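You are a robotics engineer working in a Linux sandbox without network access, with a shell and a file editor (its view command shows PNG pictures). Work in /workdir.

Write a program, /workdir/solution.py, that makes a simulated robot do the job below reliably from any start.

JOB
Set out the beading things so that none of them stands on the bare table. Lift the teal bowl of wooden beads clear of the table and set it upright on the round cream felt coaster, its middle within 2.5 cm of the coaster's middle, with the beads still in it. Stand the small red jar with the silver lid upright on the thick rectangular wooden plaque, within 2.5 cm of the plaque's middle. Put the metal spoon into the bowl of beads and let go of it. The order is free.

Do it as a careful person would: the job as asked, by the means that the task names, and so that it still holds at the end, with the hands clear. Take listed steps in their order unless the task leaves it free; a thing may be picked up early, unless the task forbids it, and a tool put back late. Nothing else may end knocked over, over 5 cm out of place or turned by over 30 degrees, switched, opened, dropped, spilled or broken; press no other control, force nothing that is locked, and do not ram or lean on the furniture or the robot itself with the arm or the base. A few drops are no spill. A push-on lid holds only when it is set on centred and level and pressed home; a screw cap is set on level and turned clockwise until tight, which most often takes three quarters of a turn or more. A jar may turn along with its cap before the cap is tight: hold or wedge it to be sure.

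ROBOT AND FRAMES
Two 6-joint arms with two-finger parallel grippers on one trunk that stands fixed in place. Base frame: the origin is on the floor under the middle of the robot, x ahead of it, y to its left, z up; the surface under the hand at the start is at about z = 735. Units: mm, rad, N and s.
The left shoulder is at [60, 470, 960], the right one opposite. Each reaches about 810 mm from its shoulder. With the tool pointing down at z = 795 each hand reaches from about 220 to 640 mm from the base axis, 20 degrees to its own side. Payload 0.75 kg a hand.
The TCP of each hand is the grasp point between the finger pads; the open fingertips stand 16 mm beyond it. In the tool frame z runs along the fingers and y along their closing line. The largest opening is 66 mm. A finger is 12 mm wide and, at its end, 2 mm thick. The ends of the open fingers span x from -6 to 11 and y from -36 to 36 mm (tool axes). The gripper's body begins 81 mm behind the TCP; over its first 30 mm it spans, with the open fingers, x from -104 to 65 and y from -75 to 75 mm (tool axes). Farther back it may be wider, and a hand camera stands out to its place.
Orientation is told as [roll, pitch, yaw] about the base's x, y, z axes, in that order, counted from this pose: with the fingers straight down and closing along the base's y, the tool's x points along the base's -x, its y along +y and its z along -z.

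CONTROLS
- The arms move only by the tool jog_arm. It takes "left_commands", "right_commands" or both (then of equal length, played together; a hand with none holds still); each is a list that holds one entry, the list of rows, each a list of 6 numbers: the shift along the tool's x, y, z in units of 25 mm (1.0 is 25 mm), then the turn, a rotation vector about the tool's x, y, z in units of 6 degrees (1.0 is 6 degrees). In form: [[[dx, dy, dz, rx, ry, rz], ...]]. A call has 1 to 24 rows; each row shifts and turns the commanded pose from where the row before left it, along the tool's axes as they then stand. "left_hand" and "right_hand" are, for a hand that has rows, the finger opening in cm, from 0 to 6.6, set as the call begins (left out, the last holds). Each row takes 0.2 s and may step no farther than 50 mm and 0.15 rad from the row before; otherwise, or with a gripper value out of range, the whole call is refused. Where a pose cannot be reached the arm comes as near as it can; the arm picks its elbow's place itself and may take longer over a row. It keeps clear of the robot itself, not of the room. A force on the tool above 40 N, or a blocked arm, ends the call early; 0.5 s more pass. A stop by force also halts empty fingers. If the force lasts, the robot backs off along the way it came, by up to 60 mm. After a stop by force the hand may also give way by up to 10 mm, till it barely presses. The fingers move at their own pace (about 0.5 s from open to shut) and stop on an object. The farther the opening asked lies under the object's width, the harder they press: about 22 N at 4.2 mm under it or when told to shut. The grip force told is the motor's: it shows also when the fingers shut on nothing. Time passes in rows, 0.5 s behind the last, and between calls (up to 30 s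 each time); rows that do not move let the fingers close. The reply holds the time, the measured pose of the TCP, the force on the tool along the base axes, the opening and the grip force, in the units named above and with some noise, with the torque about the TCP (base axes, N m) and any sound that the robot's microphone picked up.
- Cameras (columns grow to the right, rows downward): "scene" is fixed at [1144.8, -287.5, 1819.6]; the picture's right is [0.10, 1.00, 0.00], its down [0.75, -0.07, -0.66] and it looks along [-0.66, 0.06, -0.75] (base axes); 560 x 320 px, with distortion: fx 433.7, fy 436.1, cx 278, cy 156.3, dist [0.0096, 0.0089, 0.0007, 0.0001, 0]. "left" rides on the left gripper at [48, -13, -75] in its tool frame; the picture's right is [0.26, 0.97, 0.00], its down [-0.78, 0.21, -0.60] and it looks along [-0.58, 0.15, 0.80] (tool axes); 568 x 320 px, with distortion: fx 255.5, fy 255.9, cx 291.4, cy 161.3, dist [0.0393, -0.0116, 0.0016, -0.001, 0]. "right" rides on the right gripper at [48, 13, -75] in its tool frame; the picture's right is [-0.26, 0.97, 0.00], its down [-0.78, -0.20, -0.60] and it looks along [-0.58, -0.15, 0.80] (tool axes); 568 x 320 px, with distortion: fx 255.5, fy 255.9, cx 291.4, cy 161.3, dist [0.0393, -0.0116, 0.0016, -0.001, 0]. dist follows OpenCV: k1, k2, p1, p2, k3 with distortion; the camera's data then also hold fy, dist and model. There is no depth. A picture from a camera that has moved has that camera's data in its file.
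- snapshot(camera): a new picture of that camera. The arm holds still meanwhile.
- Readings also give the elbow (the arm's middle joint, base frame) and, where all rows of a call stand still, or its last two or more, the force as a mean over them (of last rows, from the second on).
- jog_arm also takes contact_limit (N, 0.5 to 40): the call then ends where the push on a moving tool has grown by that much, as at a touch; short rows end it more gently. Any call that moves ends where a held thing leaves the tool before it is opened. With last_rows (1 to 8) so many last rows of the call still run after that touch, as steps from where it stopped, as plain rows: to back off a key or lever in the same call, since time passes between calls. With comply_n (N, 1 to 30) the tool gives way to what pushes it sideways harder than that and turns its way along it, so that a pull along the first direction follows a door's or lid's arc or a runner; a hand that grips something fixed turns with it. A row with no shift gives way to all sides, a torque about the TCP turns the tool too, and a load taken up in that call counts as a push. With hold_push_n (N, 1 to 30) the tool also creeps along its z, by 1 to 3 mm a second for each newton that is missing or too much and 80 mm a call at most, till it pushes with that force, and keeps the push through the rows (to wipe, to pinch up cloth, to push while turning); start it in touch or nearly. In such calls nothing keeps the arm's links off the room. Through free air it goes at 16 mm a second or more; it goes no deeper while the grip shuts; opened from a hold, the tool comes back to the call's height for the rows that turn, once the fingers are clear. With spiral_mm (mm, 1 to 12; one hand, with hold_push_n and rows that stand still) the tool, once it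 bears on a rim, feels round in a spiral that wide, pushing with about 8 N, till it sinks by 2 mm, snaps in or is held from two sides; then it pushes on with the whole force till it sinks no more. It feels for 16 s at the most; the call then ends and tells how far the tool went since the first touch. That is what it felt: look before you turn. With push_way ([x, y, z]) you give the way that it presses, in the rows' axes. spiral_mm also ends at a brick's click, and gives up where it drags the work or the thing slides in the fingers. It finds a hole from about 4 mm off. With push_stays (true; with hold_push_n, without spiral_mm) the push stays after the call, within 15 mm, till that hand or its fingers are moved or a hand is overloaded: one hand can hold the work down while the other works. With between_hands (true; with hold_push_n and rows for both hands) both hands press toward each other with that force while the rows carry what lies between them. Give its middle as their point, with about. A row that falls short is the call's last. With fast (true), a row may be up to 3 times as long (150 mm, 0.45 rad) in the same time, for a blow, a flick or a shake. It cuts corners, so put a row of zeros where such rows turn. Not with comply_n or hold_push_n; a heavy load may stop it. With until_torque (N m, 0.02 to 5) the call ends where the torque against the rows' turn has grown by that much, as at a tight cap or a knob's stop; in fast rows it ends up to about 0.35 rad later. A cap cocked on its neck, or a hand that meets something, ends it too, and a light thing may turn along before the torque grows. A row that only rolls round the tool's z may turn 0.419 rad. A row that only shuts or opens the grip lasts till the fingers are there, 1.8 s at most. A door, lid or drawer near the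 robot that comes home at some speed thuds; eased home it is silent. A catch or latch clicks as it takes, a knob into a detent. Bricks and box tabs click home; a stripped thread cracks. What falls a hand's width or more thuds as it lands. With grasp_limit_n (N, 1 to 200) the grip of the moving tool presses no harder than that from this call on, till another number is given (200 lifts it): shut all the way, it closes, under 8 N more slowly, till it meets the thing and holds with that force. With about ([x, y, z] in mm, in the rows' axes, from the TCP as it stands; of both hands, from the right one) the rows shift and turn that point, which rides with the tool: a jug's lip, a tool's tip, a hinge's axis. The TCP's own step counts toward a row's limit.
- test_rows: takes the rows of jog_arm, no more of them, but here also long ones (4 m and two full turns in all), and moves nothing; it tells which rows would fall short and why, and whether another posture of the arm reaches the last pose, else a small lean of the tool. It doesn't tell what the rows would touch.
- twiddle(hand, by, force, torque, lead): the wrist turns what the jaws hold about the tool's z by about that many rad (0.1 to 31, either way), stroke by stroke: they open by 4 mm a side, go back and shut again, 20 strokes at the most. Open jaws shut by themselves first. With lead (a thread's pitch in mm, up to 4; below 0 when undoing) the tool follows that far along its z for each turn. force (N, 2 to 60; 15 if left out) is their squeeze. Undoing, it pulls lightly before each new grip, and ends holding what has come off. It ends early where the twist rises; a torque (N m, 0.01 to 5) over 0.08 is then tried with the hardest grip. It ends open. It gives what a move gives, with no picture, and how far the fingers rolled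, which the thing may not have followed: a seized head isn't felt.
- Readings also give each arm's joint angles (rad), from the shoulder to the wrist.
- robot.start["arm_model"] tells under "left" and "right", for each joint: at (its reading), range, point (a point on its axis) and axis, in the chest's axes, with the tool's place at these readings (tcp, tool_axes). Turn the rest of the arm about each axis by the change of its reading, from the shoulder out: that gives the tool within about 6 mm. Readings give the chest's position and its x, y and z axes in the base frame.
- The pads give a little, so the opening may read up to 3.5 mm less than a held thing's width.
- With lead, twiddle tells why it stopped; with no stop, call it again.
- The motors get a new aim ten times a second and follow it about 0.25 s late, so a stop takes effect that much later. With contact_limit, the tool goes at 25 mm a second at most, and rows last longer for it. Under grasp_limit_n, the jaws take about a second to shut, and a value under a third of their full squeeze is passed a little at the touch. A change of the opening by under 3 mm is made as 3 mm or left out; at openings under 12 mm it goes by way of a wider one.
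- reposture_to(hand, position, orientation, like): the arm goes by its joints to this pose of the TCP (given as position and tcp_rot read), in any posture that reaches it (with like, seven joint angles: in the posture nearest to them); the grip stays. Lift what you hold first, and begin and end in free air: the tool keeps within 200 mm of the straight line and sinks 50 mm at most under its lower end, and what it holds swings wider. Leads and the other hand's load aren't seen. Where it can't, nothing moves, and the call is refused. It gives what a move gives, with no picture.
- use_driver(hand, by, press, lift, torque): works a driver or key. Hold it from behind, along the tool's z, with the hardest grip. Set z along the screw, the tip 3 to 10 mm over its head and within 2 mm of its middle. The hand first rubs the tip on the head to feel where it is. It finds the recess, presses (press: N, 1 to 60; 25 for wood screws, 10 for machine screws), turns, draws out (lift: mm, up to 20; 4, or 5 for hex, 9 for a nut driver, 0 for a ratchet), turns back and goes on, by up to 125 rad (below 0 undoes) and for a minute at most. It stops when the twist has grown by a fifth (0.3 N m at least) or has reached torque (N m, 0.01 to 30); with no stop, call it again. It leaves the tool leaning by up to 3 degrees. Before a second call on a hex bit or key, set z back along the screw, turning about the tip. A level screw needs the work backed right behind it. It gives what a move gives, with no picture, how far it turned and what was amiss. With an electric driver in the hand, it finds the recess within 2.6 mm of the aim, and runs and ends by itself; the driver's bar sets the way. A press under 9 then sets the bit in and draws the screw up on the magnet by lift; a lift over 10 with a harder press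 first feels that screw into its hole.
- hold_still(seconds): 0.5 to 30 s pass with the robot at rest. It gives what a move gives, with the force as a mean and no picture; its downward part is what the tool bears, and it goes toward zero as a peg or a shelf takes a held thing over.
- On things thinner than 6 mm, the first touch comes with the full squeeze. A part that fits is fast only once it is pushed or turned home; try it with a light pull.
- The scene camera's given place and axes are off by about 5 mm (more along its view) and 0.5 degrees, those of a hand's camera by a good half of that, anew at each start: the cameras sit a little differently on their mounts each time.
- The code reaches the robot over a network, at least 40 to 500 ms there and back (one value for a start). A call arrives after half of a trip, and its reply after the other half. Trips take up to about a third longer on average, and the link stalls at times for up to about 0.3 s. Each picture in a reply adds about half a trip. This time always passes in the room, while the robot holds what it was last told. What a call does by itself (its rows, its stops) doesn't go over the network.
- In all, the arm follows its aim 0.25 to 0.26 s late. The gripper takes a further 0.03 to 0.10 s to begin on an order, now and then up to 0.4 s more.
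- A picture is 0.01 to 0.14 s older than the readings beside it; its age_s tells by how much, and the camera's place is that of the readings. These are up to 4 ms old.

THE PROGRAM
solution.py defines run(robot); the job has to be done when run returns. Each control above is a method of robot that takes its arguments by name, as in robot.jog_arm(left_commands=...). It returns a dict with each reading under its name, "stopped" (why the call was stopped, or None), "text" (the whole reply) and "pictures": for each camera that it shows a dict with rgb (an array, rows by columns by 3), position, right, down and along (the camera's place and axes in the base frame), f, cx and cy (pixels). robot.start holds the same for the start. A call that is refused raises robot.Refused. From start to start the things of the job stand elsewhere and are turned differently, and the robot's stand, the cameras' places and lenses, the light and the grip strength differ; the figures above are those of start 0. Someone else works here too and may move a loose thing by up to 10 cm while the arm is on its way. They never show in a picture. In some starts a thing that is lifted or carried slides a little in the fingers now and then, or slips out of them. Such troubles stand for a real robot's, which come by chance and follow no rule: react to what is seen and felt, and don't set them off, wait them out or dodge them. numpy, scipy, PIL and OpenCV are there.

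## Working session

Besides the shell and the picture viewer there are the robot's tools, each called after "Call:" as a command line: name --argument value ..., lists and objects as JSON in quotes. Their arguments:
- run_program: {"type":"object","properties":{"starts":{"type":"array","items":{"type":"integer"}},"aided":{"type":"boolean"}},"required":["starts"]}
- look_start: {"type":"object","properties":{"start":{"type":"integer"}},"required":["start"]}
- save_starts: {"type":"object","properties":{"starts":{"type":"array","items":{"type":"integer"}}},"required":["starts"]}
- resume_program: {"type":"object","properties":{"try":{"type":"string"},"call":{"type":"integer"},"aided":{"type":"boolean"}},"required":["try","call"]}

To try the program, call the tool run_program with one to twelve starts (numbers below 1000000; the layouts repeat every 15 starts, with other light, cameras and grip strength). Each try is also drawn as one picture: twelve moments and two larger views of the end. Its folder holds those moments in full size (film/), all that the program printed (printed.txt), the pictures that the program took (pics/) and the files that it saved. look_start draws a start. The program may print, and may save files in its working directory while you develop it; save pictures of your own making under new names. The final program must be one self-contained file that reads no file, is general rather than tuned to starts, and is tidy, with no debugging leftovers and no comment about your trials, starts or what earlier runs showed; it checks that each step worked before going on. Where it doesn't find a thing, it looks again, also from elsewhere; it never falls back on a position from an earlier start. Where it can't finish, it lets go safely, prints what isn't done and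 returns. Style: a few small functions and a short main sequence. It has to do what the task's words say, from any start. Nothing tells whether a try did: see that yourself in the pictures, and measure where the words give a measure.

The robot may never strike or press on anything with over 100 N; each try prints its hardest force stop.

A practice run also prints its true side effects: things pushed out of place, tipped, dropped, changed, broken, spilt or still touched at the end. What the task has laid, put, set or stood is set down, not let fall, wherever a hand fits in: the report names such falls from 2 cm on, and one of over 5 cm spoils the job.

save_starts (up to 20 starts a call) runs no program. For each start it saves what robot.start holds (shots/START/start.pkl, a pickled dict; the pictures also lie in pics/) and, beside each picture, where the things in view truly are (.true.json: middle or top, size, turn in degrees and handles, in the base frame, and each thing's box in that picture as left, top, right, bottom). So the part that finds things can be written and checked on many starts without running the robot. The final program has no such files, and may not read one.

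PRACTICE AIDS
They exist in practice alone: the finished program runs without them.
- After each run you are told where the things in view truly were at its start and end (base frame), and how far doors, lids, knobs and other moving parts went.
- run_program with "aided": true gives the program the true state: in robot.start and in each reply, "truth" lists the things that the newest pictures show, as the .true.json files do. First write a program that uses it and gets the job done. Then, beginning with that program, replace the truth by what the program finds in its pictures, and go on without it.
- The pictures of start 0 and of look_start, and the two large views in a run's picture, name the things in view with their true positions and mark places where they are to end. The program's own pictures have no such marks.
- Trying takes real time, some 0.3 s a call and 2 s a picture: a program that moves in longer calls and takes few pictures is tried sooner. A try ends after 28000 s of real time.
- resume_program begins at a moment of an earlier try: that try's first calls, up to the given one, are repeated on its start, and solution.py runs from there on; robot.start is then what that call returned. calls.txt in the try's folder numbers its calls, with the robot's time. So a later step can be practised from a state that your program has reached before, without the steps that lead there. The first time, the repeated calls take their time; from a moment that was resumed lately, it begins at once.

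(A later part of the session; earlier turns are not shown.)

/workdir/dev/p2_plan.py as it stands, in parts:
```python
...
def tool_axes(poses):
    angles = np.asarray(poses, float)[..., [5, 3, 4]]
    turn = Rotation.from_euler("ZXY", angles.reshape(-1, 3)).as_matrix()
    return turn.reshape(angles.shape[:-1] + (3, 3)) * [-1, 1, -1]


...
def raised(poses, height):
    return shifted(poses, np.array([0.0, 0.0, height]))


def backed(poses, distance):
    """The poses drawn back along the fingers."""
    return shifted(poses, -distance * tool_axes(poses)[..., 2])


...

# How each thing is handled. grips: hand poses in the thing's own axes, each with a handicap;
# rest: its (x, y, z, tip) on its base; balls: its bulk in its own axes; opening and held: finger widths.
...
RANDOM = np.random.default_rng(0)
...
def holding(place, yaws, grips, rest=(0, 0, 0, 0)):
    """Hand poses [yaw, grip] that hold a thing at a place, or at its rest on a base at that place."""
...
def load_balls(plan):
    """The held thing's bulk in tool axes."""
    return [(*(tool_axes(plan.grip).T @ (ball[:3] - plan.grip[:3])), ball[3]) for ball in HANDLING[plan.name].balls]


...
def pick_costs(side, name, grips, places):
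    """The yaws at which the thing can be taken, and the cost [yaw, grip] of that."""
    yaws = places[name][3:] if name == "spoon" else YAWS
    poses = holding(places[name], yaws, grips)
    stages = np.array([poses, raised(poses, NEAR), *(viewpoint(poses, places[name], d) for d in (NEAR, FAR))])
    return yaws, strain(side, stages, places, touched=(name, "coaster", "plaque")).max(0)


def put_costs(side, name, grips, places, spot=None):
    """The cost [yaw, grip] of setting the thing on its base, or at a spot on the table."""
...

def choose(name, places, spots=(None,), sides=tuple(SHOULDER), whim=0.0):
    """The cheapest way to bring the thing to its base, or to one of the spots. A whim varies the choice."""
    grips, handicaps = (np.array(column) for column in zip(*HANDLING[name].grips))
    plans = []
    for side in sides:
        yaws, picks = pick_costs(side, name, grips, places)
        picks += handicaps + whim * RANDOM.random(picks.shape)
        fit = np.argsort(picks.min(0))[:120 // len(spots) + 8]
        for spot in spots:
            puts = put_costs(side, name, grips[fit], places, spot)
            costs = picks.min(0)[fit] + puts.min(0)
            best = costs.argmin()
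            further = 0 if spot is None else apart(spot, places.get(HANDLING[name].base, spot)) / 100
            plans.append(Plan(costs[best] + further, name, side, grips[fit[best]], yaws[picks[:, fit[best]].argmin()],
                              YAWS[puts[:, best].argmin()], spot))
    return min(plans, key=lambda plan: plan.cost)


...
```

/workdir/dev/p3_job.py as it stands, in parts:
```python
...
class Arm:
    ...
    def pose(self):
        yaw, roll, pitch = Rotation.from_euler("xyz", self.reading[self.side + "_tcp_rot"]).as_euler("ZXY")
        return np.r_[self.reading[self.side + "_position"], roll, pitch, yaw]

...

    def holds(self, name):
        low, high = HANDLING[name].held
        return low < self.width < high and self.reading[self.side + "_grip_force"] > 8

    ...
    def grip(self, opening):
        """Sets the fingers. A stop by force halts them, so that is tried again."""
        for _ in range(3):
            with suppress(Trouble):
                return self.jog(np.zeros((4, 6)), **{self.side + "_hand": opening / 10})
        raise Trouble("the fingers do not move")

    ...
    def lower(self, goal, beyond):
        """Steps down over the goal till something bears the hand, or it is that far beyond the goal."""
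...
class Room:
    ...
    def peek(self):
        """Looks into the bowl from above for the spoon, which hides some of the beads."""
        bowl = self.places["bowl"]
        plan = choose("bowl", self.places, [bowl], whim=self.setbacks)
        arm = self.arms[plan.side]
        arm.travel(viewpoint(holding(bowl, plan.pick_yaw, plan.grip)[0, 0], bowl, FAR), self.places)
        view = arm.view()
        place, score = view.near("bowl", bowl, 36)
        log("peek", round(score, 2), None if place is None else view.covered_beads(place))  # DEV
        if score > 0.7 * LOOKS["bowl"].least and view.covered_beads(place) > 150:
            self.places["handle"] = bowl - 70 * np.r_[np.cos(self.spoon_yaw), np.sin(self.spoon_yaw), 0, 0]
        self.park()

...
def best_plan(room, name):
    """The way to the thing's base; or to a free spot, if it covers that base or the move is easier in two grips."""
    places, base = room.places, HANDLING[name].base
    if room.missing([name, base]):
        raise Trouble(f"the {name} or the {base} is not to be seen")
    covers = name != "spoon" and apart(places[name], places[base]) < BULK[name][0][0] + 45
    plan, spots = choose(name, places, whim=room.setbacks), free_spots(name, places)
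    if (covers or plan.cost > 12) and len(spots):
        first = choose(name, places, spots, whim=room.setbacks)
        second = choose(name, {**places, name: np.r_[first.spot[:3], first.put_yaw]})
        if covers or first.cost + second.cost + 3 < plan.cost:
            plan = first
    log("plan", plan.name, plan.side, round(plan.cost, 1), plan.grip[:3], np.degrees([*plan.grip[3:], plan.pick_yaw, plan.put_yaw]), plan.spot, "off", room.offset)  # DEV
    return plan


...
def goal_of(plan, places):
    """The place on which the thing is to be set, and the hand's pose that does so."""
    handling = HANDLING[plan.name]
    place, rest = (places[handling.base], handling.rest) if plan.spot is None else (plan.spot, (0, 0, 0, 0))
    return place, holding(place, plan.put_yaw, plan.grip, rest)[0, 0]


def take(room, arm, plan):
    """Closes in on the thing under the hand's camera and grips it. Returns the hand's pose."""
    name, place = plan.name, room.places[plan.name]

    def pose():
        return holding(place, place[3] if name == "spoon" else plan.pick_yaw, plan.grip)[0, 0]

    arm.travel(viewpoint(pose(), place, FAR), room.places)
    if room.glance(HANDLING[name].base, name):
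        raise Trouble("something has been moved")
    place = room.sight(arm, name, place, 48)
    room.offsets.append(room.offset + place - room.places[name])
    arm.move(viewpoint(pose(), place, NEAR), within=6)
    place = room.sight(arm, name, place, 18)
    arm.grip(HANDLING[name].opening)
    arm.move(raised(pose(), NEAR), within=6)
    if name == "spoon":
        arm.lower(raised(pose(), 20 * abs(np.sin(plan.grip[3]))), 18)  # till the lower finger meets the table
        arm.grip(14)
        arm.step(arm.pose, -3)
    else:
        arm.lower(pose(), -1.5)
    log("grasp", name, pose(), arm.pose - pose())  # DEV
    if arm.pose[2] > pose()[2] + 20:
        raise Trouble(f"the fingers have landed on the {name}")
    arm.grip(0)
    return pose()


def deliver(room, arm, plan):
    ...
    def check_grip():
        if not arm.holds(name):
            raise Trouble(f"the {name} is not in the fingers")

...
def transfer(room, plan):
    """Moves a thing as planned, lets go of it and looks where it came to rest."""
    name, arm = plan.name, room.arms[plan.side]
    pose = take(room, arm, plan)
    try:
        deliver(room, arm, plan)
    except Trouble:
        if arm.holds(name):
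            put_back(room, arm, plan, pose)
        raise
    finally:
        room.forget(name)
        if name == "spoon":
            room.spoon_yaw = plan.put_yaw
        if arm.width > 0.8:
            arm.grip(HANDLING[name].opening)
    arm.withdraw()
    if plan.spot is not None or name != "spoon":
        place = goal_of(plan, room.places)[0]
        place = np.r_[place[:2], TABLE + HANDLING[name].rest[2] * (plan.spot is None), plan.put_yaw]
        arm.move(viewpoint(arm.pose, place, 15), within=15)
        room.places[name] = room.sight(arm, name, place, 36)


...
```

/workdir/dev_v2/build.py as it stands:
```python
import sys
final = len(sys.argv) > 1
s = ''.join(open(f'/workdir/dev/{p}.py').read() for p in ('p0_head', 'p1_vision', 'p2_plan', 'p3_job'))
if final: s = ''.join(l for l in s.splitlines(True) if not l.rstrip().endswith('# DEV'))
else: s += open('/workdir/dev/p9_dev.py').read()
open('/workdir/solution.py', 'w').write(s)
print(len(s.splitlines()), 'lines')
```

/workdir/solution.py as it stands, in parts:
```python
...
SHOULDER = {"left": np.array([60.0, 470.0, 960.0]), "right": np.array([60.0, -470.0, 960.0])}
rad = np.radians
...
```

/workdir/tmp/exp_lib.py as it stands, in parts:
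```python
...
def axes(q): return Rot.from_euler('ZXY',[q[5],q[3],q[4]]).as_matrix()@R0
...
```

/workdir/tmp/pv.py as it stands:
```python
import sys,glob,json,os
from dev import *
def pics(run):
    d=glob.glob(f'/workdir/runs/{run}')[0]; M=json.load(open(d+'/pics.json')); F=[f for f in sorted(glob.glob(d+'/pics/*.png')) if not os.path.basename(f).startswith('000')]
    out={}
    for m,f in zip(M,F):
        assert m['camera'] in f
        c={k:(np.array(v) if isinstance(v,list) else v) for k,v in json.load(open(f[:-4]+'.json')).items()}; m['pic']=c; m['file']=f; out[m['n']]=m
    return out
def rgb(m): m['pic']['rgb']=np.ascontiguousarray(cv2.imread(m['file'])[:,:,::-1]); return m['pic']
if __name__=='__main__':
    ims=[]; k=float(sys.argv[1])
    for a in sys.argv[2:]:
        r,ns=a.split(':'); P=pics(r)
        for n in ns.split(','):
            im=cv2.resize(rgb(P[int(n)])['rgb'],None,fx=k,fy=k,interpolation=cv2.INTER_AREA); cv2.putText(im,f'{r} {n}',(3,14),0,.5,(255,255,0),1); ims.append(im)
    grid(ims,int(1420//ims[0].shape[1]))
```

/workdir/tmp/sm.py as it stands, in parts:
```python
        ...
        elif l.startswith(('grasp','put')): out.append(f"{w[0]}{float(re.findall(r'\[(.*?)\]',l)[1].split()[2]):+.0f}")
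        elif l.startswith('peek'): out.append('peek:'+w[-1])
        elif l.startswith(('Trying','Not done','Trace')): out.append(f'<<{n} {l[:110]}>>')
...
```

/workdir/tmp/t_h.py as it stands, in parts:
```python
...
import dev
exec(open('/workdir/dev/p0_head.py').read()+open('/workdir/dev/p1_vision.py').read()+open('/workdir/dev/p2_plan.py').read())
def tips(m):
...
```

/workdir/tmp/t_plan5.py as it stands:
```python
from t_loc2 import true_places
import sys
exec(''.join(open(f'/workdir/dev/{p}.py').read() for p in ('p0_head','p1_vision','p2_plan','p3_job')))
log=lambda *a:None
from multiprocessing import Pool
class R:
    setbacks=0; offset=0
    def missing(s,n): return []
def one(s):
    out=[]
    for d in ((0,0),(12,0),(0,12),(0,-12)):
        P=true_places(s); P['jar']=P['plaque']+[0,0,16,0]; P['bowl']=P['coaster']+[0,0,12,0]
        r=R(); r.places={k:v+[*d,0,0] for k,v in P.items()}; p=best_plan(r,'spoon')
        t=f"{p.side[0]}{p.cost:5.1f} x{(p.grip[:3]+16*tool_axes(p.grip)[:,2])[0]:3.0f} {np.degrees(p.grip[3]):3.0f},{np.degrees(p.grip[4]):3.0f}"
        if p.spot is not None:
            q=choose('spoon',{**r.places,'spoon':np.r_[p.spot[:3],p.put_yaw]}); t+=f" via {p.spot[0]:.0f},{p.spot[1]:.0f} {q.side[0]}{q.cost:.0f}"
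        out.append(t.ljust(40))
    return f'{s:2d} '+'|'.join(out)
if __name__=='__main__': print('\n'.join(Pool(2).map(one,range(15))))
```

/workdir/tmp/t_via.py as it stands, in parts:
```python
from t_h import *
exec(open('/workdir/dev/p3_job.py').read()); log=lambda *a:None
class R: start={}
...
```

```bash
cd /workdir && python - <<'E'
p='dev/p2_plan.py'; s=open(p).read()
def rep(a,b):
    global s
    assert s.count(a)==1,(a,s.count(a)); s=s.replace(a,b)
i=s.index('# How each thing is handled.'); j=s.index('YAWS = ')
s=s[:i]+'''# A hand pose in a thing's own axes, a handicap against choosing it, the fingers' opening and the range of widths held.
Grip = namedtuple("Grip", "pose handicap opening held")


def spoon_grips(stations, most_roll, opening, held):
    """Grips along the lying spoon. When the hand is rolled, its lower finger is set nearer, to get under the spoon."""
    return [Grip(backed(np.array([x, 8 * roll * np.cos(yaw), 0, roll, pitch, yaw]), 16),
                 25 * roll ** 2 + 4 * pitch ** 2 + abs(x + 18) / 25 + yaw / 6, opening, held)
            for x in stations for roll in rad(np.arange(-most_roll, most_roll + 1, 8))
            for pitch in rad(np.arange(-54, 55, 9)) for yaw in (0, np.pi)]


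# How each thing is handled. spare: further grips that only serve to set it aside;
# rest: its (x, y, z, tip) on its base; balls: its bulk in its own axes.
Handling = namedtuple("Handling", "base grips spare rest balls")
HANDLING = {
    "jar": Handling(
        "plaque",
        [Grip(backed(np.array([0, 0, 55, 0, pitch, 0]), -15), 8 * (pitch + 0.2) ** 2, 66, (42, 56))
         for pitch in rad(np.arange(-45, 1, 7.5))], [],
        (0, 0, 16, 0), [(0, 0, 22, 30), (0, 0, 45, 30)]),
    "bowl": Handling(
        "coaster",
        [Grip(np.array([0, -s * 64, 43, s * rad(16), pitch, 0]), 12 * pitch ** 2, 50, (1.5, 9))
         for s in (-1, 1) for pitch in rad([-24, -12, 0, 12, 24])], [],
        (0, 0, 12, 0), [(42 * np.cos(a), 42 * np.sin(a), 32, 32) for a in rad(np.arange(0, 360, 45))]),
    "spoon": Handling(
        "bowl", spoon_grips((-28, -18, -8, 2), 40, 32, (0.8, 12)), spoon_grips((44,), 16, 52, (15, 33)),
        (-25, 0, 38, rad(22)), [(x, 0, 10, 14) for x in (-58, -20, 20, 56)]),
}
'''+s[j:]
rep('''    return [(*(tool_axes(plan.grip).T @ (ball[:3] - plan.grip[:3])), ball[3]) for ball in HANDLING[plan.name].balls]''',
'''    pose = plan.grip.pose
    return [(*(tool_axes(pose).T @ (ball[:3] - pose[:3])), ball[3]) for ball in HANDLING[plan.name].balls]''')
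rep('''def choose(name, places, spots=(None,), sides=tuple(SHOULDER), whim=0.0):''','''def choose(name, places, spots=(None,), whim=0.0):''')
rep('''    grips, handicaps = (np.array(column) for column in zip(*HANDLING[name].grips))
    plans = []
    for side in sides:
        yaws, picks = pick_costs(side, name, grips, places)
        picks += handicaps + whim * RANDOM.random(picks.shape)
''','''    grips = HANDLING[name].grips + HANDLING[name].spare * (spots[0] is not None)
    poses, plans = np.array([grip.pose for grip in grips]), []
    for side in SHOULDER:
        yaws, picks = pick_costs(side, name, poses, places)
        picks += [grip.handicap for grip in grips] + whim * RANDOM.random(picks.shape)
''')
rep('put_costs(side, name, grips[fit], places, spot)','put_costs(side, name, poses[fit], places, spot)')
open(p,'w').write(s)
p='dev/p3_job.py'; s=open(p).read()
rep('''    def holds(self, name):
        low, high = HANDLING[name].held
        return low < self.width < high and''','''    def holds(self, grip):
        return grip.held[0] < self.width < grip.held[1] and''')
rep('holding(bowl, plan.pick_yaw, plan.grip)','holding(bowl, plan.pick_yaw, plan.grip.pose)')
rep('plan.grip[:3], np.degrees([*plan.grip[3:],','plan.grip.pose[:3], np.degrees([*plan.grip.pose[3:],')
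rep('holding(place, plan.put_yaw, plan.grip, rest)','holding(place, plan.put_yaw, plan.grip.pose, rest)')
rep('else plan.pick_yaw, plan.grip)[0, 0]','else plan.pick_yaw, plan.grip.pose)[0, 0]')
rep('''    arm.grip(HANDLING[name].opening)
    arm.move''','''    arm.grip(plan.grip.opening)
    arm.move''')
rep('''        arm.lower(raised(pose(), 20 * abs(np.sin(plan.grip[3]))), 18)  # till the lower finger meets the table
        arm.grip(14)
''','''        tilt = abs(np.sin(plan.grip.pose[3]))
        arm.lower(raised(pose(), (plan.grip.opening / 2 + 5) * tilt), 18)  # till the lower finger meets the table
        arm.grip(plan.grip.opening - 18)
''')
rep('''        if not arm.holds(name):''','''        if not arm.holds(plan.grip):''')
rep('''        if arm.holds(name):''','''        if arm.holds(plan.grip):''')
rep('''            arm.grip(HANDLING[name].opening)''','''            arm.grip(plan.grip.opening)''')
open(p,'w').write(s)
E
python dev/build.py; cd tmp; sed -i 's/p\.grip/p.grip.pose/g' t_plan5.py; python t_plan5.py; python -m pyflakes ../solution.py 2>&1 | head; sed -i "s/elif l.startswith('peek'): out.append('peek:'+w\[-1\])/elif l.startswith('peek'): out.append('peek:'+w[-1])\n        elif l.startswith('trace'): out.append('trace:'+w[1]+l[l.index(']')+1:l.index(' z ') if ' z ' in l else None] if ']' in l else 'trace:none')/" sm.py
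```

```text
910 lines
 0 r  2.1 x-18  -8,  9                     |r  2.2 x-18  -8,  9                     |r  2.3 x-18  -8,  9                     |r  2.0 x-18  -8,  9                     
 1 r  4.1 x-18   8,-27                     |r  5.3 x-18   8,-27                     |r  5.4 x-18   8,-27                     |r  3.5 x-18   8,-27                     
 2 r  7.6 x-28 -16,-27                     |r  9.4 x -8 -24,-18                     |r  9.1 x-28 -16,-27                     |r  6.2 x-18  16, 18                     
 3 l  5.6 x  2   8,-18 via 350,0 r1        |l  5.7 x  2   8,-18 via 350,0 r1        |l  5.5 x  2   8,-18 via 350,0 r2        |l  5.9 x  2   8,-18 via 350,0 r1        
 4 l  9.8 x 44  16, 27 via 400,-50 r2      |l 10.9 x 44  16, 27 via 400,-50 r2      |l  9.4 x 44  16, 27 via 300,-50 r2      |l 11.0 x 44  16, 27 via 400,-100 r2     
 5 r 10.3 x 44  16, 27 via 350,-200 r2     |r 12.4 x 44  16, 27 via 350,-200 r2     |r 12.0 x 44  16, 27 via 300,-200 r2     |r  9.6 x 44  16, 27 via 400,-200 r2     
 6 l  7.6 x-28  24, 18                     |l  8.0 x-28  24,  9                     |l  6.6 x-28  16,  9                     |l  8.2 x-28  24,  9                     
 7 r  9.1 x 44  -8,-27 via 400,-250 r2     |r 10.0 x 44   0,-36 via 450,-250 r2     |r 10.3 x 44   0,-36 via 400,-250 r2     |r  9.1 x 44   0,-27 via 350,100 l4      
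 8 l  8.1 x  2   0, 18                     |l  8.8 x  2   0, 18                     |l  7.5 x  2  -8, 18                     |l  8.9 x  2   0, 18                     
 9 l  6.9 x  2  16,  9 via 350,50 r5       |l  8.3 x  2  16,  9 via 350,50 r5       |l  9.7 x  2  16,  9                     |l  7.9 x  2  16,  9 via 350,50 r5       
10 l  6.1 x  2   8, -9 via 300,-50 r1      |l  6.2 x  2   8, -9 via 300,-50 r1      |l  5.7 x  2   8,  0 via 300,-50 r1      |l  6.3 x  2   8, -9 via 300,-50 r1      
11 l 13.4 x  2  24,  0                     |l 18.6 x  2  24,  0                     |l 10.9 x -8  24,  0                     |l 17.8 x  2  24,  0                     
12 r  4.0 x-28  -8,-27                     |r  4.7 x-28  -8,-27                     |r  4.4 x-28  -8,-27                     |r  3.8 x-28  -8,-27                     
13 l  3.5 x  2   0,  9                     |l  3.5 x  2   0,  9                     |l  3.4 x  2   0,  9                     |l  3.6 x  2   0,  9                     
14 l  9.7 x 44   0,-36 via 450,-50 r3      |l 10.6 x 44   0,-36 via 450,-50 r4      |l  9.2 x 44   0,-36 via 450,-50 r5      |l 10.3 x 44   0,-36 via 300,-50 r2      
python3.13: No module named pyflakes
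```

Call:
run_program --starts '[5,8,14,49,26,7]' --aided true

```text
start 5: the program ran to its end; ended at 635 s after 517 calls; force stops 1, the hardest at 59 N; side effects: none; picture: runs/014_start5/film.png
truly, at the start (base frame, mm): wood bead bowl middle [285.0, -38.0, 763.0], turned 135.0 degrees; wool coaster middle [395.0, -351.0, 741.0], turned 103.0 degrees; bead jar middle [278.0, -415.0, 768.0], turned 141.0 degrees; wooden plaque middle [537.0, -281.0, 743.0], turned 17.0 degrees; bead spoon middle [527.0, 30.0, 742.0], turned -85.0 degrees; black caddy cup middle [537.0, 197.0, 827.0], turned -90.0 degrees; felt pen middle [535.0, 282.0, 860.0], turned -90.0 degrees; black caddy cup middle [643.0, 168.0, 827.0], turned -90.0 degrees; felt pen middle [587.0, 272.0, 860.0], turned -91.0 degrees; turning tool caddy basket middle [604.0, 235.0, 804.0], turned to -0.0 degrees (shut 0.0, open 360.0); felt pen middle [544.0, 334.0, 860.0], turned -91.0 degrees; felt pen middle [641.0, 253.0, 860.0], turned -90.0 degrees; black caddy cup middle [566.0, 303.0, 827.0], turned -90.0 degrees; felt pen middle [596.0, 324.0, 860.0], turned -90.0 degrees; felt pen middle [693.0, 244.0, 860.0], turned -91.0 degrees; felt pen middle [651.0, 305.0, 860.0], turned -91.0 degrees
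truly, at the end (base frame, mm): wood bead bowl middle [394.0, -350.0, 775.0], turned 75.0 degrees; wool coaster middle [395.0, -351.0, 741.0], turned 103.0 degrees; bead jar middle [532.0, -278.0, 784.0], turned 153.0 degrees; wooden plaque middle [537.0, -281.0, 743.0], turned 17.0 degrees; bead spoon middle [368.0, -332.0, 788.0], turned -30.0 degrees; felt pen middle [544.0, 334.0, 860.0], turned -91.0 degrees; felt pen middle [535.0, 282.0, 860.0], turned -90.0 degrees; felt pen middle [596.0, 324.0, 860.0], turned -90.0 degrees; black caddy cup middle [566.0, 303.0, 827.0], turned -90.0 degrees; felt pen middle [587.0, 272.0, 860.0], turned -91.0 degrees; felt pen middle [651.0, 305.0, 860.0], turned -91.0 degrees; black caddy cup middle [537.0, 197.0, 827.0], turned -90.0 degrees; felt pen middle [641.0, 253.0, 860.0], turned -90.0 degrees; turning tool caddy basket middle [604.0, 235.0, 804.0], turned to -0.0 degrees (shut 0.0, open 360.0)
truly, parts that move: turning tool caddy basket turns from 0 (shut) to 360 (open) degrees: -0 at the start, -0 to -0 on the way, -0 at the end
5.6 0.0  
  #512 r t621.1 n16 [355.3, -392.0, 983.6] [14 -2 -6] F [12.2, 2.4, -0.5] w 65.6 0.1  
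  #513 r t625.0 n16 [328.8, -445.2, 1074.6] [  1 -26  20] F [9.1, -0.4, 7.7] w 65.6 0.1  
#514 snap scene {'bowl': (394, -350, 775, 0), 'coaster': (395, -351, 741, 0), 'jar': (532, -278, 784, 0), 'plaque': (537, -281, 743, 0), 'spoon': (368, -332, 789, 135)}
search plaque [ 531.64 -278.12  735.      0.27] 0.99  err [-5.4  2.9] z 0.0 tyaw 17.0
search jar [ 524.49 -277.34  751.      0.  ] 0.72  err [-7.5  0.7] z 0.0 tyaw 153.0
search bowl [ 391.42 -347.98  747.      0.  ] 0.98  err [-2.6  2. ] z 0.0 tyaw 75.0
search coaster [ 478.21 -261.65  735.      0.01] 0.19  err [83.2 89.3] z 0.0 tyaw 103.0
search spoon [ 695.86 -231.55  735.      1.51] 0.54  err [327.9 100.5] z -13.0 tyaw -30.0
  #515 r t630.3 n16 [393.6, -402.2, 903.8] [19  6 32] F [-12.9, -1.0, -0.4] w 65.6 0.1  
#516 snap right 
peek 0.86 928 
  #517 r t634.5 n16 [335.1, -446.5, 1067.1] [  1 -24  20] F [9.9, -2.3, 6.7] w 65.6 0.0

start 8: the program ran to its end; ended at 303 s after 248 calls; force stops 0; side effects: none; picture: runs/014_start8/film.png
truly, at the start (base frame, mm): wood bead bowl middle [360.0, 30.0, 763.0], turned 81.0 degrees; wool coaster middle [312.0, -117.0, 741.0], turned 96.0 degrees; bead jar middle [396.0, -288.0, 768.0], turned -141.0 degrees; wooden plaque middle [538.0, -143.0, 743.0], turned 122.0 degrees; bead spoon middle [523.0, 67.0, 742.0], turned 156.0 degrees; black caddy cup middle [587.0, 247.0, 827.0], turned -90.0 degrees; black caddy cup middle [693.0, 218.0, 827.0], turned -90.0 degrees; turning tool caddy basket middle [654.0, 285.0, 804.0], turned to -0.0 degrees (shut 0.0, open 360.0)
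truly, at the end (base frame, mm): wood bead bowl middle [307.0, -128.0, 775.0], turned 111.0 degrees; wool coaster middle [312.0, -117.0, 741.0], turned 96.0 degrees; bead jar middle [538.0, -143.0, 784.0], turned -83.0 degrees; wooden plaque middle [538.0, -143.0, 743.0], turned 122.0 degrees; bead spoon middle [327.0, -138.0, 792.0], turned 126.0 degrees; black caddy cup middle [587.0, 247.0, 827.0], turned -90.0 degrees
truly, parts that move: turning tool caddy basket turns from 0 (shut) to 360 (open) degrees: -0 at the start, -0 to -0 on the way, -0 at the end
65.8 0.1  
  #243 l t287.7 n24 [433.5, 198.0, 984.5] [  33    0 -129] F [12.7, -8.3, -1.9] w 65.8 0.1  
  #244 l t293.1 n24 [327.9, 450.7, 1068.1] [ -3 -27 -19] F [10.9, -0.5, 3.4] w 65.8 0.1  
#245 snap scene {'bowl': (307, -128, 775, 0), 'coaster': (312, -117, 741, 0), 'jar': (538, -143, 784, 0), 'plaque': (538, -143, 743, 0), 'spoon': (327, -138, 792, 33)}
search plaque [ 541.98 -140.84  735.      2.13] 0.98  err [4.  2.2] z 0.0 tyaw 122.0
search jar [ 540.58 -144.24  751.      0.  ] 0.78  err [ 2.6 -1.2] z 0.0 tyaw -83.0
search bowl [ 309.88 -128.65  747.      0.  ] 0.87  err [ 2.9 -0.7] z 0.0 tyaw 111.0
search coaster [ 235.14 -191.58  735.      0.21] 0.24  err [-76.9 -74.6] z 0.0 tyaw 96.0
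search spoon [365.13 -68.53 735.     1.9 ] 0.58  err [38.1 69.5] z -20.0 tyaw 126.0
  #246 r t299.2 n16 [338.7, -181.8, 898.6] [20  7 62] F [-13.2, -9.5, -1.2] w 66.0 0.0  
#247 snap right 
peek 0.92 634 
  #248 r t303.3 n16 [332.9, -442.9, 1066.4] [  1 -24  20] F [9.2, 1.0, 6.9] w 66.0 0.1

start 14: the program ran to its end; ended at 384 s after 335 calls; force stops 0; side effects: none; picture: runs/014_start14/film.png
truly, at the start (base frame, mm): wood bead bowl middle [264.0, 133.0, 763.0], turned -110.0 degrees; wool coaster middle [342.0, -192.0, 741.0], turned 86.0 degrees; bead jar middle [377.0, -299.0, 768.0], turned 57.0 degrees; wooden plaque middle [585.0, -165.0, 743.0], turned -115.0 degrees; bead spoon middle [593.0, -9.0, 742.0], turned 139.0 degrees; black caddy cup middle [537.0, 297.0, 827.0], turned -90.0 degrees; felt pen middle [535.0, 382.0, 860.0], turned -90.0 degrees; black caddy cup middle [643.0, 268.0, 827.0], turned -90.0 degrees; felt pen middle [587.0, 373.0, 860.0], turned -90.0 degrees; turning tool caddy basket middle [604.0, 336.0, 804.0], turned to -0.0 degrees (shut 0.0, open 360.0); felt pen middle [641.0, 353.0, 860.0], turned -90.0 degrees; felt pen middle [544.0, 434.0, 860.0], turned -90.0 degrees; black caddy cup middle [565.0, 403.0, 827.0], turned -90.0 degrees
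truly, at the end (base frame, mm): wood bead bowl middle [339.0, -206.0, 775.0], turned -71.0 degrees; wool coaster middle [342.0, -192.0, 741.0], turned 86.0 degrees; bead jar middle [589.0, -166.0, 784.0], turned 131.0 degrees; wooden plaque middle [585.0, -165.0, 743.0], turned -115.0 degrees; bead spoon middle [647.0, 33.0, 742.0], turned 122.0 degrees; felt pen middle [535.0, 382.0, 860.0], turned -90.0 degrees; felt pen middle [544.0, 434.0, 860.0], turned -90.0 degrees; felt pen middle [587.0, 373.0, 860.0], turned -90.0 degrees; felt pen middle [596.0, 424.0, 860.0], turned -90.0 degrees; black caddy cup middle [565.0, 403.0, 827.0], turned -90.0 degrees; black caddy cup middle [537.0, 297.0, 827.0], turned -90.0 degrees; felt pen middle [651.0, 405.0, 860.0], turned -90.0 degrees; felt pen middle [641.0, 353.0, 860.0], turned -90.0 degrees; turning tool caddy basket middle [604.0, 336.0, 804.0], turned to -0.0 degrees (shut 0.0, open 360.0); black caddy cup middle [672.0, 374.0, 827.0], turned -90.0 degrees; chipboard picture postcard middle [580.0, -560.0, 736.0], turned -90.0 degrees
truly, parts that move: turning tool caddy basket turns from 0 (shut) to 360 (open) degrees: -0 at the start, -0 to -0 on the way, -0 at the end
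r [ 3.5 -5.4] z 4.0 tyaw 122.0
plan spoon left 2216.3 [51.26  1.7  13.7 ] [ 16.   -27.   180.   121.34 120.  ] [400. -50. 735.   0.] off [7.74 0.59 0.   0.  ] 
Trying again: the spoon cannot be moved this way
#335 snap scene {'bowl': (339, -206, 775, 0), 'coaster': (342, -192, 741, 0), 'jar': (589, -166, 784, 0), 'plaque': (585, -165, 743, 0), 'spoon': (647, 33, 742, 18)}
search plaque [ 589.83 -166.34  735.      1.12] 1.12  err [ 4.8 -1.3] z 0.0 tyaw -115.0
search jar [ 592.51 -172.18  751.      0.  ] 0.66  err [ 3.5 -6.2] z 0.0 tyaw 131.0
search bowl [ 348.34 -207.66  747.      0.  ] 1.07  err [ 9.3 -1.7] z 0.0 tyaw -71.0
search coaster [ 210.85 -292.81  735.      0.09] 0.23  err [-131.2 -100.8] z 0.0 tyaw 86.0
search spoon [650.45  27.65 735.     2.12] 1.41  err [ 3.5 -5.3] z 4.0 tyaw 122.0
plan spoon left 2214.9 [51.26  1.7  13.7 ] [ 16.   -27.   180.   121.34 120.  ] [400. -50. 735.   0.] off [7.74 0.59 0.   0.  ] 
Trying again: the spoon cannot be moved this way
Not done: spoon

start 49: the program ran to its end; ended at 527 s after 377 calls; force stops 0; side effects: none; picture: runs/014_start49/film.png
truly, at the start (base frame, mm): wood bead bowl middle [298.0, -53.0, 763.0], turned 6.0 degrees; wool coaster middle [305.0, -221.0, 741.0], turned -180.0 degrees; bead jar middle [387.0, -343.0, 768.0], turned 24.0 degrees; wooden plaque middle [587.0, -216.0, 743.0], turned -100.0 degrees; bead spoon middle [560.0, 134.0, 742.0], turned -131.0 degrees; black caddy cup middle [537.0, 297.0, 827.0], turned -90.0 degrees
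truly, at the end (base frame, mm): wood bead bowl middle [302.0, -231.0, 775.0], turned -15.0 degrees; wool coaster middle [305.0, -221.0, 741.0], turned -180.0 degrees; bead jar middle [587.0, -217.0, 784.0], turned -72.0 degrees; wooden plaque middle [587.0, -216.0, 743.0], turned -100.0 degrees; bead spoon middle [275.0, -229.0, 791.0], turned 0.0 degrees; felt pen middle [544.0, 434.0, 860.0], turned -90.0 degrees; felt pen middle [534.0, 382.0, 860.0], turned -89.0 degrees; felt pen middle [596.0, 424.0, 860.0], turned -89.0 degrees; felt pen middle [586.0, 372.0, 860.0], turned -90.0 degrees; black caddy cup middle [565.0, 403.0, 827.0], turned -90.0 degrees; black caddy cup middle [537.0, 297.0, 827.0], turned -90.0 degrees; felt pen middle [651.0, 405.0, 860.0], turned -90.0 degrees; felt pen middle [641.0, 353.0, 860.0], turned -89.0 degrees; turning tool caddy basket middle [604.0, 336.0, 804.0], turned to 0.1 degrees (shut 0.0, open 360.0); chipboard picture postcard middle [580.0, -560.0, 736.0], turned -90.0 degrees; felt pen middle [703.0, 396.0, 860.0], turned -89.0 degrees
truly, parts that move: turning tool caddy basket turns from 0 (shut) to 360 (open) degrees: -0 at the start, -0 to 0.1 on the way, 0.1 at the end
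 0.2  
#372 snap scene {'bowl': (302, -231, 775, 0), 'coaster': (305, -221, 741, 0), 'jar': (587, -217, 784, 0), 'plaque': (587, -216, 743, 0), 'spoon': (275, -229, 791, 25)}
search plaque [ 588.83 -230.36  735.      1.39] 0.89  err [  1.8 -14.4] z 0.0 tyaw -100.0
search jar [ 592.72 -211.61  751.      0.  ] 0.85  err [5.7 5.4] z 0.0 tyaw -72.0
search bowl [ 302.7  -234.03  747.      0.  ] 0.69  err [ 0.7 -3. ] z 0.0 tyaw -15.0
search coaster [ 221.26 -115.68  735.     -0.03] 0.17  err [-83.7 105.3] z 0.0 tyaw -180.0
search spoon [426.87 -46.84 735.     1.84] 0.84  err [151.9 182.2] z -19.0 tyaw 0.0
  #373 r t514.4 n16 [363.0, -339.8, 1012.3] [-3  0 72] F [-10.6, -5.8, -5.1] w 65.9 0.1  
  #374 r t518.3 n16 [355.0, -210.1, 906.2] [ 20  14 124] F [-10.5, -12.3, -1.4] w 65.9 0.1  
#375 snap right 
peek 1.01 1200 
  #376 r t522.9 n16 [368.6, -335.7, 1001.8] [-2  2 74] F [12.3, 6.5, 3.1] w 65.9 0.0  
  #377 r t526.9 n16 [335.0, -444.6, 1065.6] [  1 -24  21] F [9.3, 1.1, 6.8] w 65.9 0.0

start 26: the program ran to its end; ended at 449 s after 273 calls; force stops 0; side effects: none; picture: runs/014_start26/film.png
truly, at the start (base frame, mm): wood bead bowl middle [387.0, 144.0, 763.0], turned 129.0 degrees; wool coaster middle [315.0, -127.0, 741.0], turned -170.0 degrees; bead jar middle [423.0, -335.0, 768.0], turned 83.0 degrees; wooden plaque middle [572.0, -224.0, 743.0], turned -157.0 degrees; bead spoon middle [584.0, 91.0, 742.0], turned 77.0 degrees; black caddy cup middle [587.0, 297.0, 827.0], turned -90.0 degrees
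truly, at the end (base frame, mm): wood bead bowl middle [318.0, -132.0, 775.0], turned 60.0 degrees; wool coaster middle [315.0, -127.0, 741.0], turned -170.0 degrees; bead jar middle [563.0, -224.0, 784.0], turned 97.0 degrees; wooden plaque middle [572.0, -224.0, 743.0], turned -157.0 degrees; bead spoon middle [637.0, 35.0, 742.0], turned 78.0 degrees; felt pen middle [585.0, 382.0, 860.0], turned -90.0 degrees; felt pen middle [637.0, 372.0, 860.0], turned -91.0 degrees; felt pen middle [646.0, 424.0, 860.0], turned -90.0 degrees; black caddy cup middle [616.0, 403.0, 827.0], turned -90.0 degrees; black caddy cup middle [587.0, 297.0, 827.0], turned -90.0 degrees; felt pen middle [691.0, 353.0, 860.0], turned -90.0 degrees; felt pen middle [701.0, 405.0, 860.0], turned -91.0 degrees; turning tool caddy basket middle [654.0, 335.0, 804.0], turned to -0.0 degrees (shut 0.0, open 360.0)
truly, parts that move: turning tool caddy basket turns from 0 (shut) to 360 (open) degrees: -0 at the start, -0 to -0 on the way, -0 at the end
-11.5, -6.1, -5.1] w 66.1 0.0  
  #267 r t438.5 n16 [311.5, -142.3, 867.9] [-1 19 14] F [-12.6, -14.9, -0.9] w 66.1 0.1  
#268 snap right 
sight bowl [ 313.34 -135.41  747.      3.4 ] 0.97  err [-4.7 -3.4] z 0.0 tyaw 60.0
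  #269 r t442.5 n16 [438.4, -507.3, 845.9] [  1  10 -11] F [18.2, -0.5, -3.9] w 66.1 0.0  
  #270 r t443.5 n2 [441.7, -512.5, 861.0] [  0   8 -12] F [17.1, -2.0, -2.6] w 66.1 0.1  
#271 snap scene {'bowl': (318, -132, 775, 0), 'coaster': (315, -127, 741, 0), 'jar': (563, -224, 784, 0), 'plaque': (572, -224, 743, 0), 'spoon': (637, 35, 742, 18)}
search bowl [324.13 -70.79 747.     0.  ] 0.29  err [ 6.1 61.2] z 0.0 tyaw 60.0
search spoon [ 462.68 -517.54  735.      6.1 ] 0.85  err [-174.3 -552.5] z 4.0 tyaw 78.0
#272 snap right 
sight spoon [ 458.59 -466.61  735.      6.65] 0.36  err [-178.4 -501.6] z 4.0 tyaw 78.0
Trying again: the spoon is not where it should be
  #273 r t449.1 n16 [328.0, -445.2, 1077.0] [ -1 -26  20] F [12.2, 1.8, 6.1] w 66.1 0.1  
Not done: spoon

start 7: the program ran to its end; ended at 505 s after 376 calls; force stops 0; side effects: none; picture: runs/014_start7/film.png
truly, at the start (base frame, mm): wood bead bowl middle [389.0, 100.0, 763.0], turned -157.0 degrees; wool coaster middle [371.0, -93.0, 741.0], turned 80.0 degrees; bead jar middle [384.0, -213.0, 768.0], turned -56.0 degrees; wooden plaque middle [604.0, -260.0, 743.0], turned -117.0 degrees; bead spoon middle [639.0, -87.0, 742.0], turned -151.0 degrees; black caddy cup middle [637.0, 297.0, 827.0], turned -90.0 degrees; felt pen middle [635.0, 382.0, 860.0], turned -90.0 degrees
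truly, at the end (base frame, mm): wood bead bowl middle [371.0, -95.0, 775.0], turned -144.0 degrees; wool coaster middle [371.0, -94.0, 741.0], turned 80.0 degrees; bead jar middle [605.0, -261.0, 784.0], turned -176.0 degrees; wooden plaque middle [604.0, -260.0, 743.0], turned -117.0 degrees; bead spoon middle [348.0, -76.0, 792.0], turned -33.0 degrees; felt pen middle [635.0, 382.0, 860.0], turned -90.0 degrees; felt pen middle [645.0, 434.0, 860.0], turned -91.0 degrees; felt pen middle [687.0, 372.0, 860.0], turned -91.0 degrees; black caddy cup middle [666.0, 403.0, 827.0], turned -90.0 degrees; felt pen middle [696.0, 424.0, 860.0], turned -90.0 degrees; black caddy cup middle [637.0, 297.0, 827.0], turned -90.0 degrees
truly, parts that move: turning tool caddy basket turns from 0 (shut) to 360 (open) degrees: -0 at the start, -0 to -0 on the way, -0 at the end
6.3] w 66.0 0.0  
  #371 r t490.9 n16 [390.9, -285.6, 985.9] [23  3 -6] F [13.2, 3.5, 1.7] w 66.0 0.1  
  #372 r t494.9 n16 [328.5, -448.7, 1074.6] [  2 -26  19] F [7.5, 0.1, 5.0] w 66.0 0.1  
#373 snap scene {'bowl': (371, -95, 775, 0), 'coaster': (371, -94, 741, 0), 'jar': (605, -261, 784, 0), 'plaque': (604, -260, 743, 0), 'spoon': (348, -76, 793, 24)}
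search plaque [ 607.76 -260.95  735.      1.1 ] 0.95  err [ 3.8 -1. ] z 0.0 tyaw -117.0
search jar [ 606.33 -262.97  751.      0.  ] 0.73  err [ 1.3 -2. ] z 0.0 tyaw -176.0
search bowl [372.93 -96.62 747.     0.  ] 0.87  err [ 1.9 -1.6] z 0.0 tyaw -144.0
search coaster [ 262.18 -197.43  735.     -0.03] 0.2  err [-108.8 -103.4] z 0.0 tyaw 80.0
search spoon [440.3  -74.19 735.     1.65] 0.6  err [92.3  1.8] z -23.0 tyaw -33.0
  #374 r t500.8 n16 [386.9, -151.1, 899.6] [19  7 47] F [-13.2, -10.3, -2.2] w 66.0 0.0  
#375 snap right 
peek 0.99 1090 
  #376 r t505.3 n16 [333.3, -443.2, 1066.2] [  2 -24  20] F [9.7, -0.4, 6.2] w 66.0 0.1
```

```bash
cd /workdir; python tmp/sm.py 014 | cut -c1-260 | awk '!/cannot be moved/ || c++<3'
```

```text
014_start5 calls 517 Fmax 36 jar 6 bowl 1 spoon 32 
  jar/r2 pl:1.02[-8,-5] ja:0.87[-4,14] ja:0.92[-1,9] grasp-1 put-4 ja:0.7[-6,-2] 
  jar/r3* ja:0.73[-9,2] ja:0.75[-7,-3] grasp+1 put+6 ja:0.82[0,3] 
  jar/r1 pl:1.11[-5,-3] ja:0.75[-10,-5] ja:0.9[-5,-10] grasp-2 put-1 ja:0.64[2,-2] 
  bowl/r0 co:0.86[11,0] bo:0.86[5,1] bo:0.89[7,2] grasp+0 put-4 bo:0.85[11,0] 
  spoon/r10* sp:1.47[-4,-3] sp:0.34[-39,28] <<308 Trying again: the spoon is not where it should be>> 
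  spoon/r12* sp:1.51[-2,-7] sp:1.41[5,0] grasp+14 <<351 Trying again: the spoon is not in the fingers>> 
  spoon/r15* sp:1.42[-5,-1] sp:1.43[-1,-8] grasp+4 put+8 sp:1.19[-17,12] 
  spoon/r2 bo:0.96[-6,5] sp:1.42[-10,3] sp:1.37[-4,-1] grasp+1 put-0 peek:928
014_start7 calls 376 Fmax 33 jar 1 bowl 1 spoon 30 
  jar/r1 pl:1.1[-1,0] ja:0.91[1,7] ja:none <<12 Trying again: the jar is not where it should be>> 
  jar/r2 pl:1.12[2,2] ja:0.9[-5,0] ja:0.96[-5,2] grasp-1 put+4 ja:0.72[4,5] 
  bowl/l1 co:0.86[-5,-7] bo:1.1[-5,-2] bo:1.03[-4,-2] grasp-1 put-2 bo:0.92[-7,-5] 
  spoon/r10* sp:1.51[-3,6] sp:1.45[1,12] grasp+5 put-1 sp:1.28[-11,8] 
  spoon/r2 bo:1.06[4,2] sp:1.48[8,-5] sp:1.47[5,-3] grasp-2 <<285 Trying again: stopped in row 5 (right hand): the held thing left the tool; the commanded pose is now the measu>> 
  spoon/r2 bo:1.07[1,1] sp:1.48[7,-8] sp:1.4[3,-5] grasp-2 put-4 peek:1090
014_start8 calls 248 Fmax 34 jar 0 bowl 12 spoon 22 trace:spoon 1.14 err [3.7 -3.3] 
  jar/r1 pl:1.04[-2,-5] ja:0.77[-4,-2] ja:0.89[-4,-5] grasp-1 put-0 ja:0.79[3,-4] 
  bowl/r0 co:0.83[4,-4] bo:1.01[4,-8] bo:0.94[3,-8] grasp+1 put-2 bo:0.86[6,-4] 
  spoon/l8 bo:0.92[5,9] sp:1.4[4,11] sp:1.34[2,7] grasp-2 put-5 peek:634
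014_start14 calls 335 Fmax 34 jar 4 bowl 14 spoon 390 
  jar/r2 pl:1.06[9,3] ja:0.76[5,-3] ja:0.87[3,-3] grasp+1 put-0 ja:0.71[6,2] 
  bowl/r1 co:0.83[5,-9] bo:0.94[0,3] bo:0.98[1,2] grasp-0 put-7 bo:0.84[2,1] 
  spoon/l10* sp:1.43[7,-11] sp:1.29[7,-3] grasp+8 <<203 Trying again: the spoon is not in the fingers>> 
  spoon/l23* sp:1.37[6,-9] sp:1.29[7,-4] grasp+10 <<255 Trying again: the spoon is not in the fingers>> 
  spoon/l1272* <<277 Trying again: the spoon cannot be moved this way>> 
  spoon/l1273* sp:1.38[6,-8] sp:1.26[7,-4] grasp+12 <<306 Trying again: the spoon is not in the fingers>> 
  spoon/l2210* <<328 Trying again: the spoon cannot be moved this way>> 
  spoon/l2209* <<329 Trying again: the spoon cannot be moved this way>> 
014_start26 calls 273 Fmax 34 jar 9 bowl 6 spoon 360 trace:spoon 0.96 err [-5.3 -6.2] 
  jar/r1 pl:1.13[-8,-4] ja:0.94[5,1] ja:0.98[5,-2] grasp+1 put+1 ja:0.81[4,0] 
  bowl/l1 co:0.8[-1,-9] bo:1.16[-8,-3] bo:1.06[-7,0] grasp+0 put+2 bo:0.93[-2,-9] 
  spoon/l12 bo:0.9[0,-8] <<162 Trying again: something has been moved>> 
  spoon/l12 bo:1.01[-2,-12] sp:0.67[-17,-86] <<170 Trying again: the spoon is not where it should be>> trace:spoon 0.96 err [-5.5 0.1] 
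  spoon/l14 bo:0.93[1,-7] <<181 Trying again: something has been moved>> 
  spoon/l13 bo:0.97[-2,-10] sp:0.76[-9,-86] sp:none <<191 Trying again: the spoon is not where it should be>> 
  spoon/r2 bo:1.02[-4,-5] sp:0.34[-302,-439] <<215 Trying again: the spoon is not where it should be>> 
  spoon/r2 bo:1.08[-4,-5] sp:none <<223 Trying again: the spoon is not where it should be>> 
  spoon/r2 bo:0.99[-3,-5] sp:0.43[-165,-491] <<231 Trying again: the spoon is not where it should be>> 
  spoon/r2 bo:1.02[-4,-3] sp:0.4[-169,-487] <<240 Trying again: the spoon is not where it should be>> 
  spoon/r2 bo:0.93[-3,-6] sp:0.4[-175,-497] <<248 Trying again: the spoon is not where it should be>> 
  spoon/r2 bo:1.0[1,-6] sp:0.34[-123,-498] <<256 Trying again: the spoon is not where it should be>> 
  spoon/r2 bo:1.04[-4,-3] sp:none <<263 Trying again: the spoon is not where it should be>> 
  spoon/r2 bo:0.97[-5,-3] sp:0.36[-178,-502] <<272 Trying again: the spoon is not where it should be>> <<273 Not done: spoon>>
014_start49 calls 377 Fmax 37 jar 1 bowl 10 spoon 27 
  jar/r1 pl:1.15[0,0] ja:0.83[1,0] ja:none <<12 Trying again: the jar is not where it should be>> 
  jar/r2 pl:1.06[0,2] ja:0.86[1,11] ja:0.92[3,7] grasp+1 put+2 ja:0.81[4,1] 
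  bowl/r0 co:0.8[7,-5] bo:1.02[5,2] bo:1.0[4,2] grasp-1 put-4 bo:0.88[4,-2] 
  spoon/l10* sp:1.26[9,5] sp:1.32[5,0] grasp+5 <<204 Trying again: the spoon is not in the fingers>> 
  spoon/l8* sp:1.41[8,1] sp:1.45[6,-3] grasp+6 put+3 sp:1.34[4,-7] 
  spoon/r3 bo:0.94[-1,1] sp:1.47[4,7] sp:1.43[3,7] grasp+3 put-3 peek:1200
```

```bash
cd /workdir && grep -E "spoon|Trying" runs/014_start26/printed.txt | sed -E "s/\{'bowl.*'spoon'/{/" | tr -s ' ' | cut -c1-150 | head -52; cd tmp; python pv.py 0.83 014_start26:162,170,171,181,190,191 2>&1 | tail -3;  grep snap ../runs/014_start26/printed.txt | cut -c1-18 | tr '\n' ' '
```

```text
#5 snap scene {: (584, 91, 742, 0)}
search spoon [ 596.63 -563.22 735. 4.8 ] 0.79 err [ 12.6 -654.2] z 0.0 tyaw 77.0
#8 snap scene {: (584, 91, 742, 0)}
search spoon [ 596.49 -563.76 735. 4.8 ] 0.76 err [ 12.5 -654.8] z 0.0 tyaw 77.0
search spoon [584.05 74.42 734.99 1.44] 1.43 err [ 0. -16.6] z -0.0 tyaw 77.0
trace spoon [578.73 84.77 734.99 1.4 ] 0.96 err [-5.3 -6.2] z -0.0 tyaw 77.0
#15 snap scene {: (584, 91, 742, 0)}
#46 snap scene {: (584, 91, 742, 0)}
#78 snap scene {: (584, 91, 742, 0)}
search spoon [574.55 97.04 735. 1.47] 0.67 err [-9.4 6. ] z 0.0 tyaw 77.0
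#84 snap scene {: (584, 91, 742, 0)}
#121 snap scene {: (584, 91, 742, 0)}
#157 snap scene {: (584, 91, 742, 0)}
search spoon [573.62 80.82 735. 1.43] 0.66 err [-10.4 -10.2] z 0.0 tyaw 77.0
plan spoon left 11.9 [ 2. 3.16 14.62] [ 24. 0. 180. 79.99 60. ] None off [-1.76 8.97 0. 0. ] 
#162 snap scene {: (584, 91, 742, 0)}
search spoon [567.26 15.11 735. 4.51] 1.21 err [-16.7 -75.9] z 0.0 tyaw 77.0
Trying again: something has been moved
#164 snap scene {: (584, 91, 742, 0)}
search spoon [574.33 79.83 735. 1.44] 0.66 err [ -9.7 -11.2] z 0.0 tyaw 77.0
plan spoon left 12.0 [-32.94 -2.84 13.9 ] [ 24. -18. 0. 258.29 225. ] None off [-0.79 8.11 0. 0. ] 
#169 snap scene {: (584, 91, 742, 0)}
search spoon [562.97 -9.61 735. 4.59] 0.8 err [ -21. -100.6] z 0.0 tyaw 77.0
sight spoon [566.65 4.6 735. 4.49] 0.67 err [-17.3 -86.4] z 0.0 tyaw 77.0
Trying again: the spoon is not where it should be
#172 snap scene {: (584, 91, 742, 0)}
search spoon [ 461.78 -461.75 735. 6.05] 0.81 err [-122.2 -552.7] z 0.0 tyaw 77.0
#174 snap scene {: (584, 91, 742, 0)}
search spoon [ 595.53 -556.17 735. 4.8 ] 0.74 err [ 11.5 -647.2] z 0.0 tyaw 77.0
search spoon [584.05 74.7 734.48 1.43] 1.43 err [ 0. -16.3] z -0.5 tyaw 77.0
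trace spoon [578.49 91.13 734.48 1.39] 0.96 err [-5.5 0.1] z -0.5 tyaw 77.0
plan spoon left 14.1 [ 2. 3.16 14.62] [ 24. 0. 180. 79.83 60. ] None off [-0.53 6.96 0. 0. ] 
#181 snap scene {: (584, 91, 742, 0)}
search spoon [568.4 23.92 735. 4.5 ] 1.21 err [-15.6 -67.1] z 0.0 tyaw 77.0
Trying again: something has been moved
#183 snap scene {: (584, 91, 742, 0)}
search spoon [575.17 81.17 735. 1.45] 0.66 err [-8.8 -9.8] z 0.0 tyaw 77.0
plan spoon left 12.9 [-15.26 -2.45 13.02] [ 24. -27. 0. 257.93 240. ] None off [0.07 6.76 0. 0. ] 
#188 snap scene {: (584, 91, 742, 0)}
search spoon [662.25 -91.91 735. 2.4 ] 0.75 err [ 78.3 -182.9] z 0.0 tyaw 77.0
sight spoon [574.7 4.58 735. 4.58] 0.76 err [ -9.3 -86.4] z 0.0 tyaw 77.0
sight spoon None 0.0 
Trying again: the spoon is not where it should be
#203 snap scene {: (637, 35, 742, 18)}
search spoon [ 476.21 -517.9 735. 5.83] 0.72 err [-160.8 -552.9] z 4.0 tyaw 78.0
#206 snap scene {: (637, 35, 742, 18)}
search spoon [ 367.65 -388.2 735. 4.99] 0.91 err [-269.4 -423.2] z 4.0 tyaw 78.0
plan spoon right 2.1 [-28. 0. 16.] [ 0. 0. 0. 285.91 45. ] None off [1.24 4.07 0. 0. ] 
#214 snap scene {: (637, 35, 742, 18)}
search spoon [ 472.19 -503.78 735. 6.11] 0.83 err [-164.8 -538.8] z 4.0 tyaw 78.0
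sight spoon [ 335.53 -404.1 735. 4.45] 0.34 err [-301.5 -439.1] z 4.0 tyaw 78.0
Trying again: the spoon is not where it should be
    im=cv2.resize(rgb(P[int(n)])['rgb'],None,fx=k,fy=k,interpolation=cv2.INTER_AREA); cv2.putText(im,f'{r} {n}',(3,14),0,.5,(255,255,0),1); ims.append(im)
                      ~^^^^^^^^
KeyError: 171
#5 snap scene {'bo #8 snap scene {'bo #9 snap left  #13 snap right  #15 snap scene {'b #16 snap right  #19 snap right  #46 snap scene {'b #76 snap right  #78 snap scene {'b #81 snap left  #84 snap scene {'b #85 snap left  #88 snap left  #121 snap scene {' #153 snap left  #157 snap scene {' #160 snap left  #162 snap scene {' #164 snap scene {' #167 snap left  #169 snap scene {' #170 snap left  #172 snap scene {' #174 snap scene {' #175 snap left  #179 snap left  #181 snap scene {' #183 snap scene {' #186 snap left  #188 snap scene {' #189 snap left  #191 snap left  #203 snap scene {' #206 snap scene {' #207 snap left  #211 snap right  #214 snap scene {' #215 snap right  #218 snap scene {' #220 snap right  #222 snap scene {' #223 snap right  #225 snap scene {' #227 snap right  #230 snap scene {' #231 snap right  #233 snap scene {' #236 snap right  #239 snap scene {' #240 snap right  #242 snap scene {' #244 snap right  #247 snap scene {' #248 snap right  #250 snap scene {' #252 snap right  #255 snap scene {' #256 snap right  #258 snap scene {' #260 snap right  #262 snap scene {' #263 snap right  #265 snap scene {' #268 snap right  #271 snap scene {' #272 snap right  
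```

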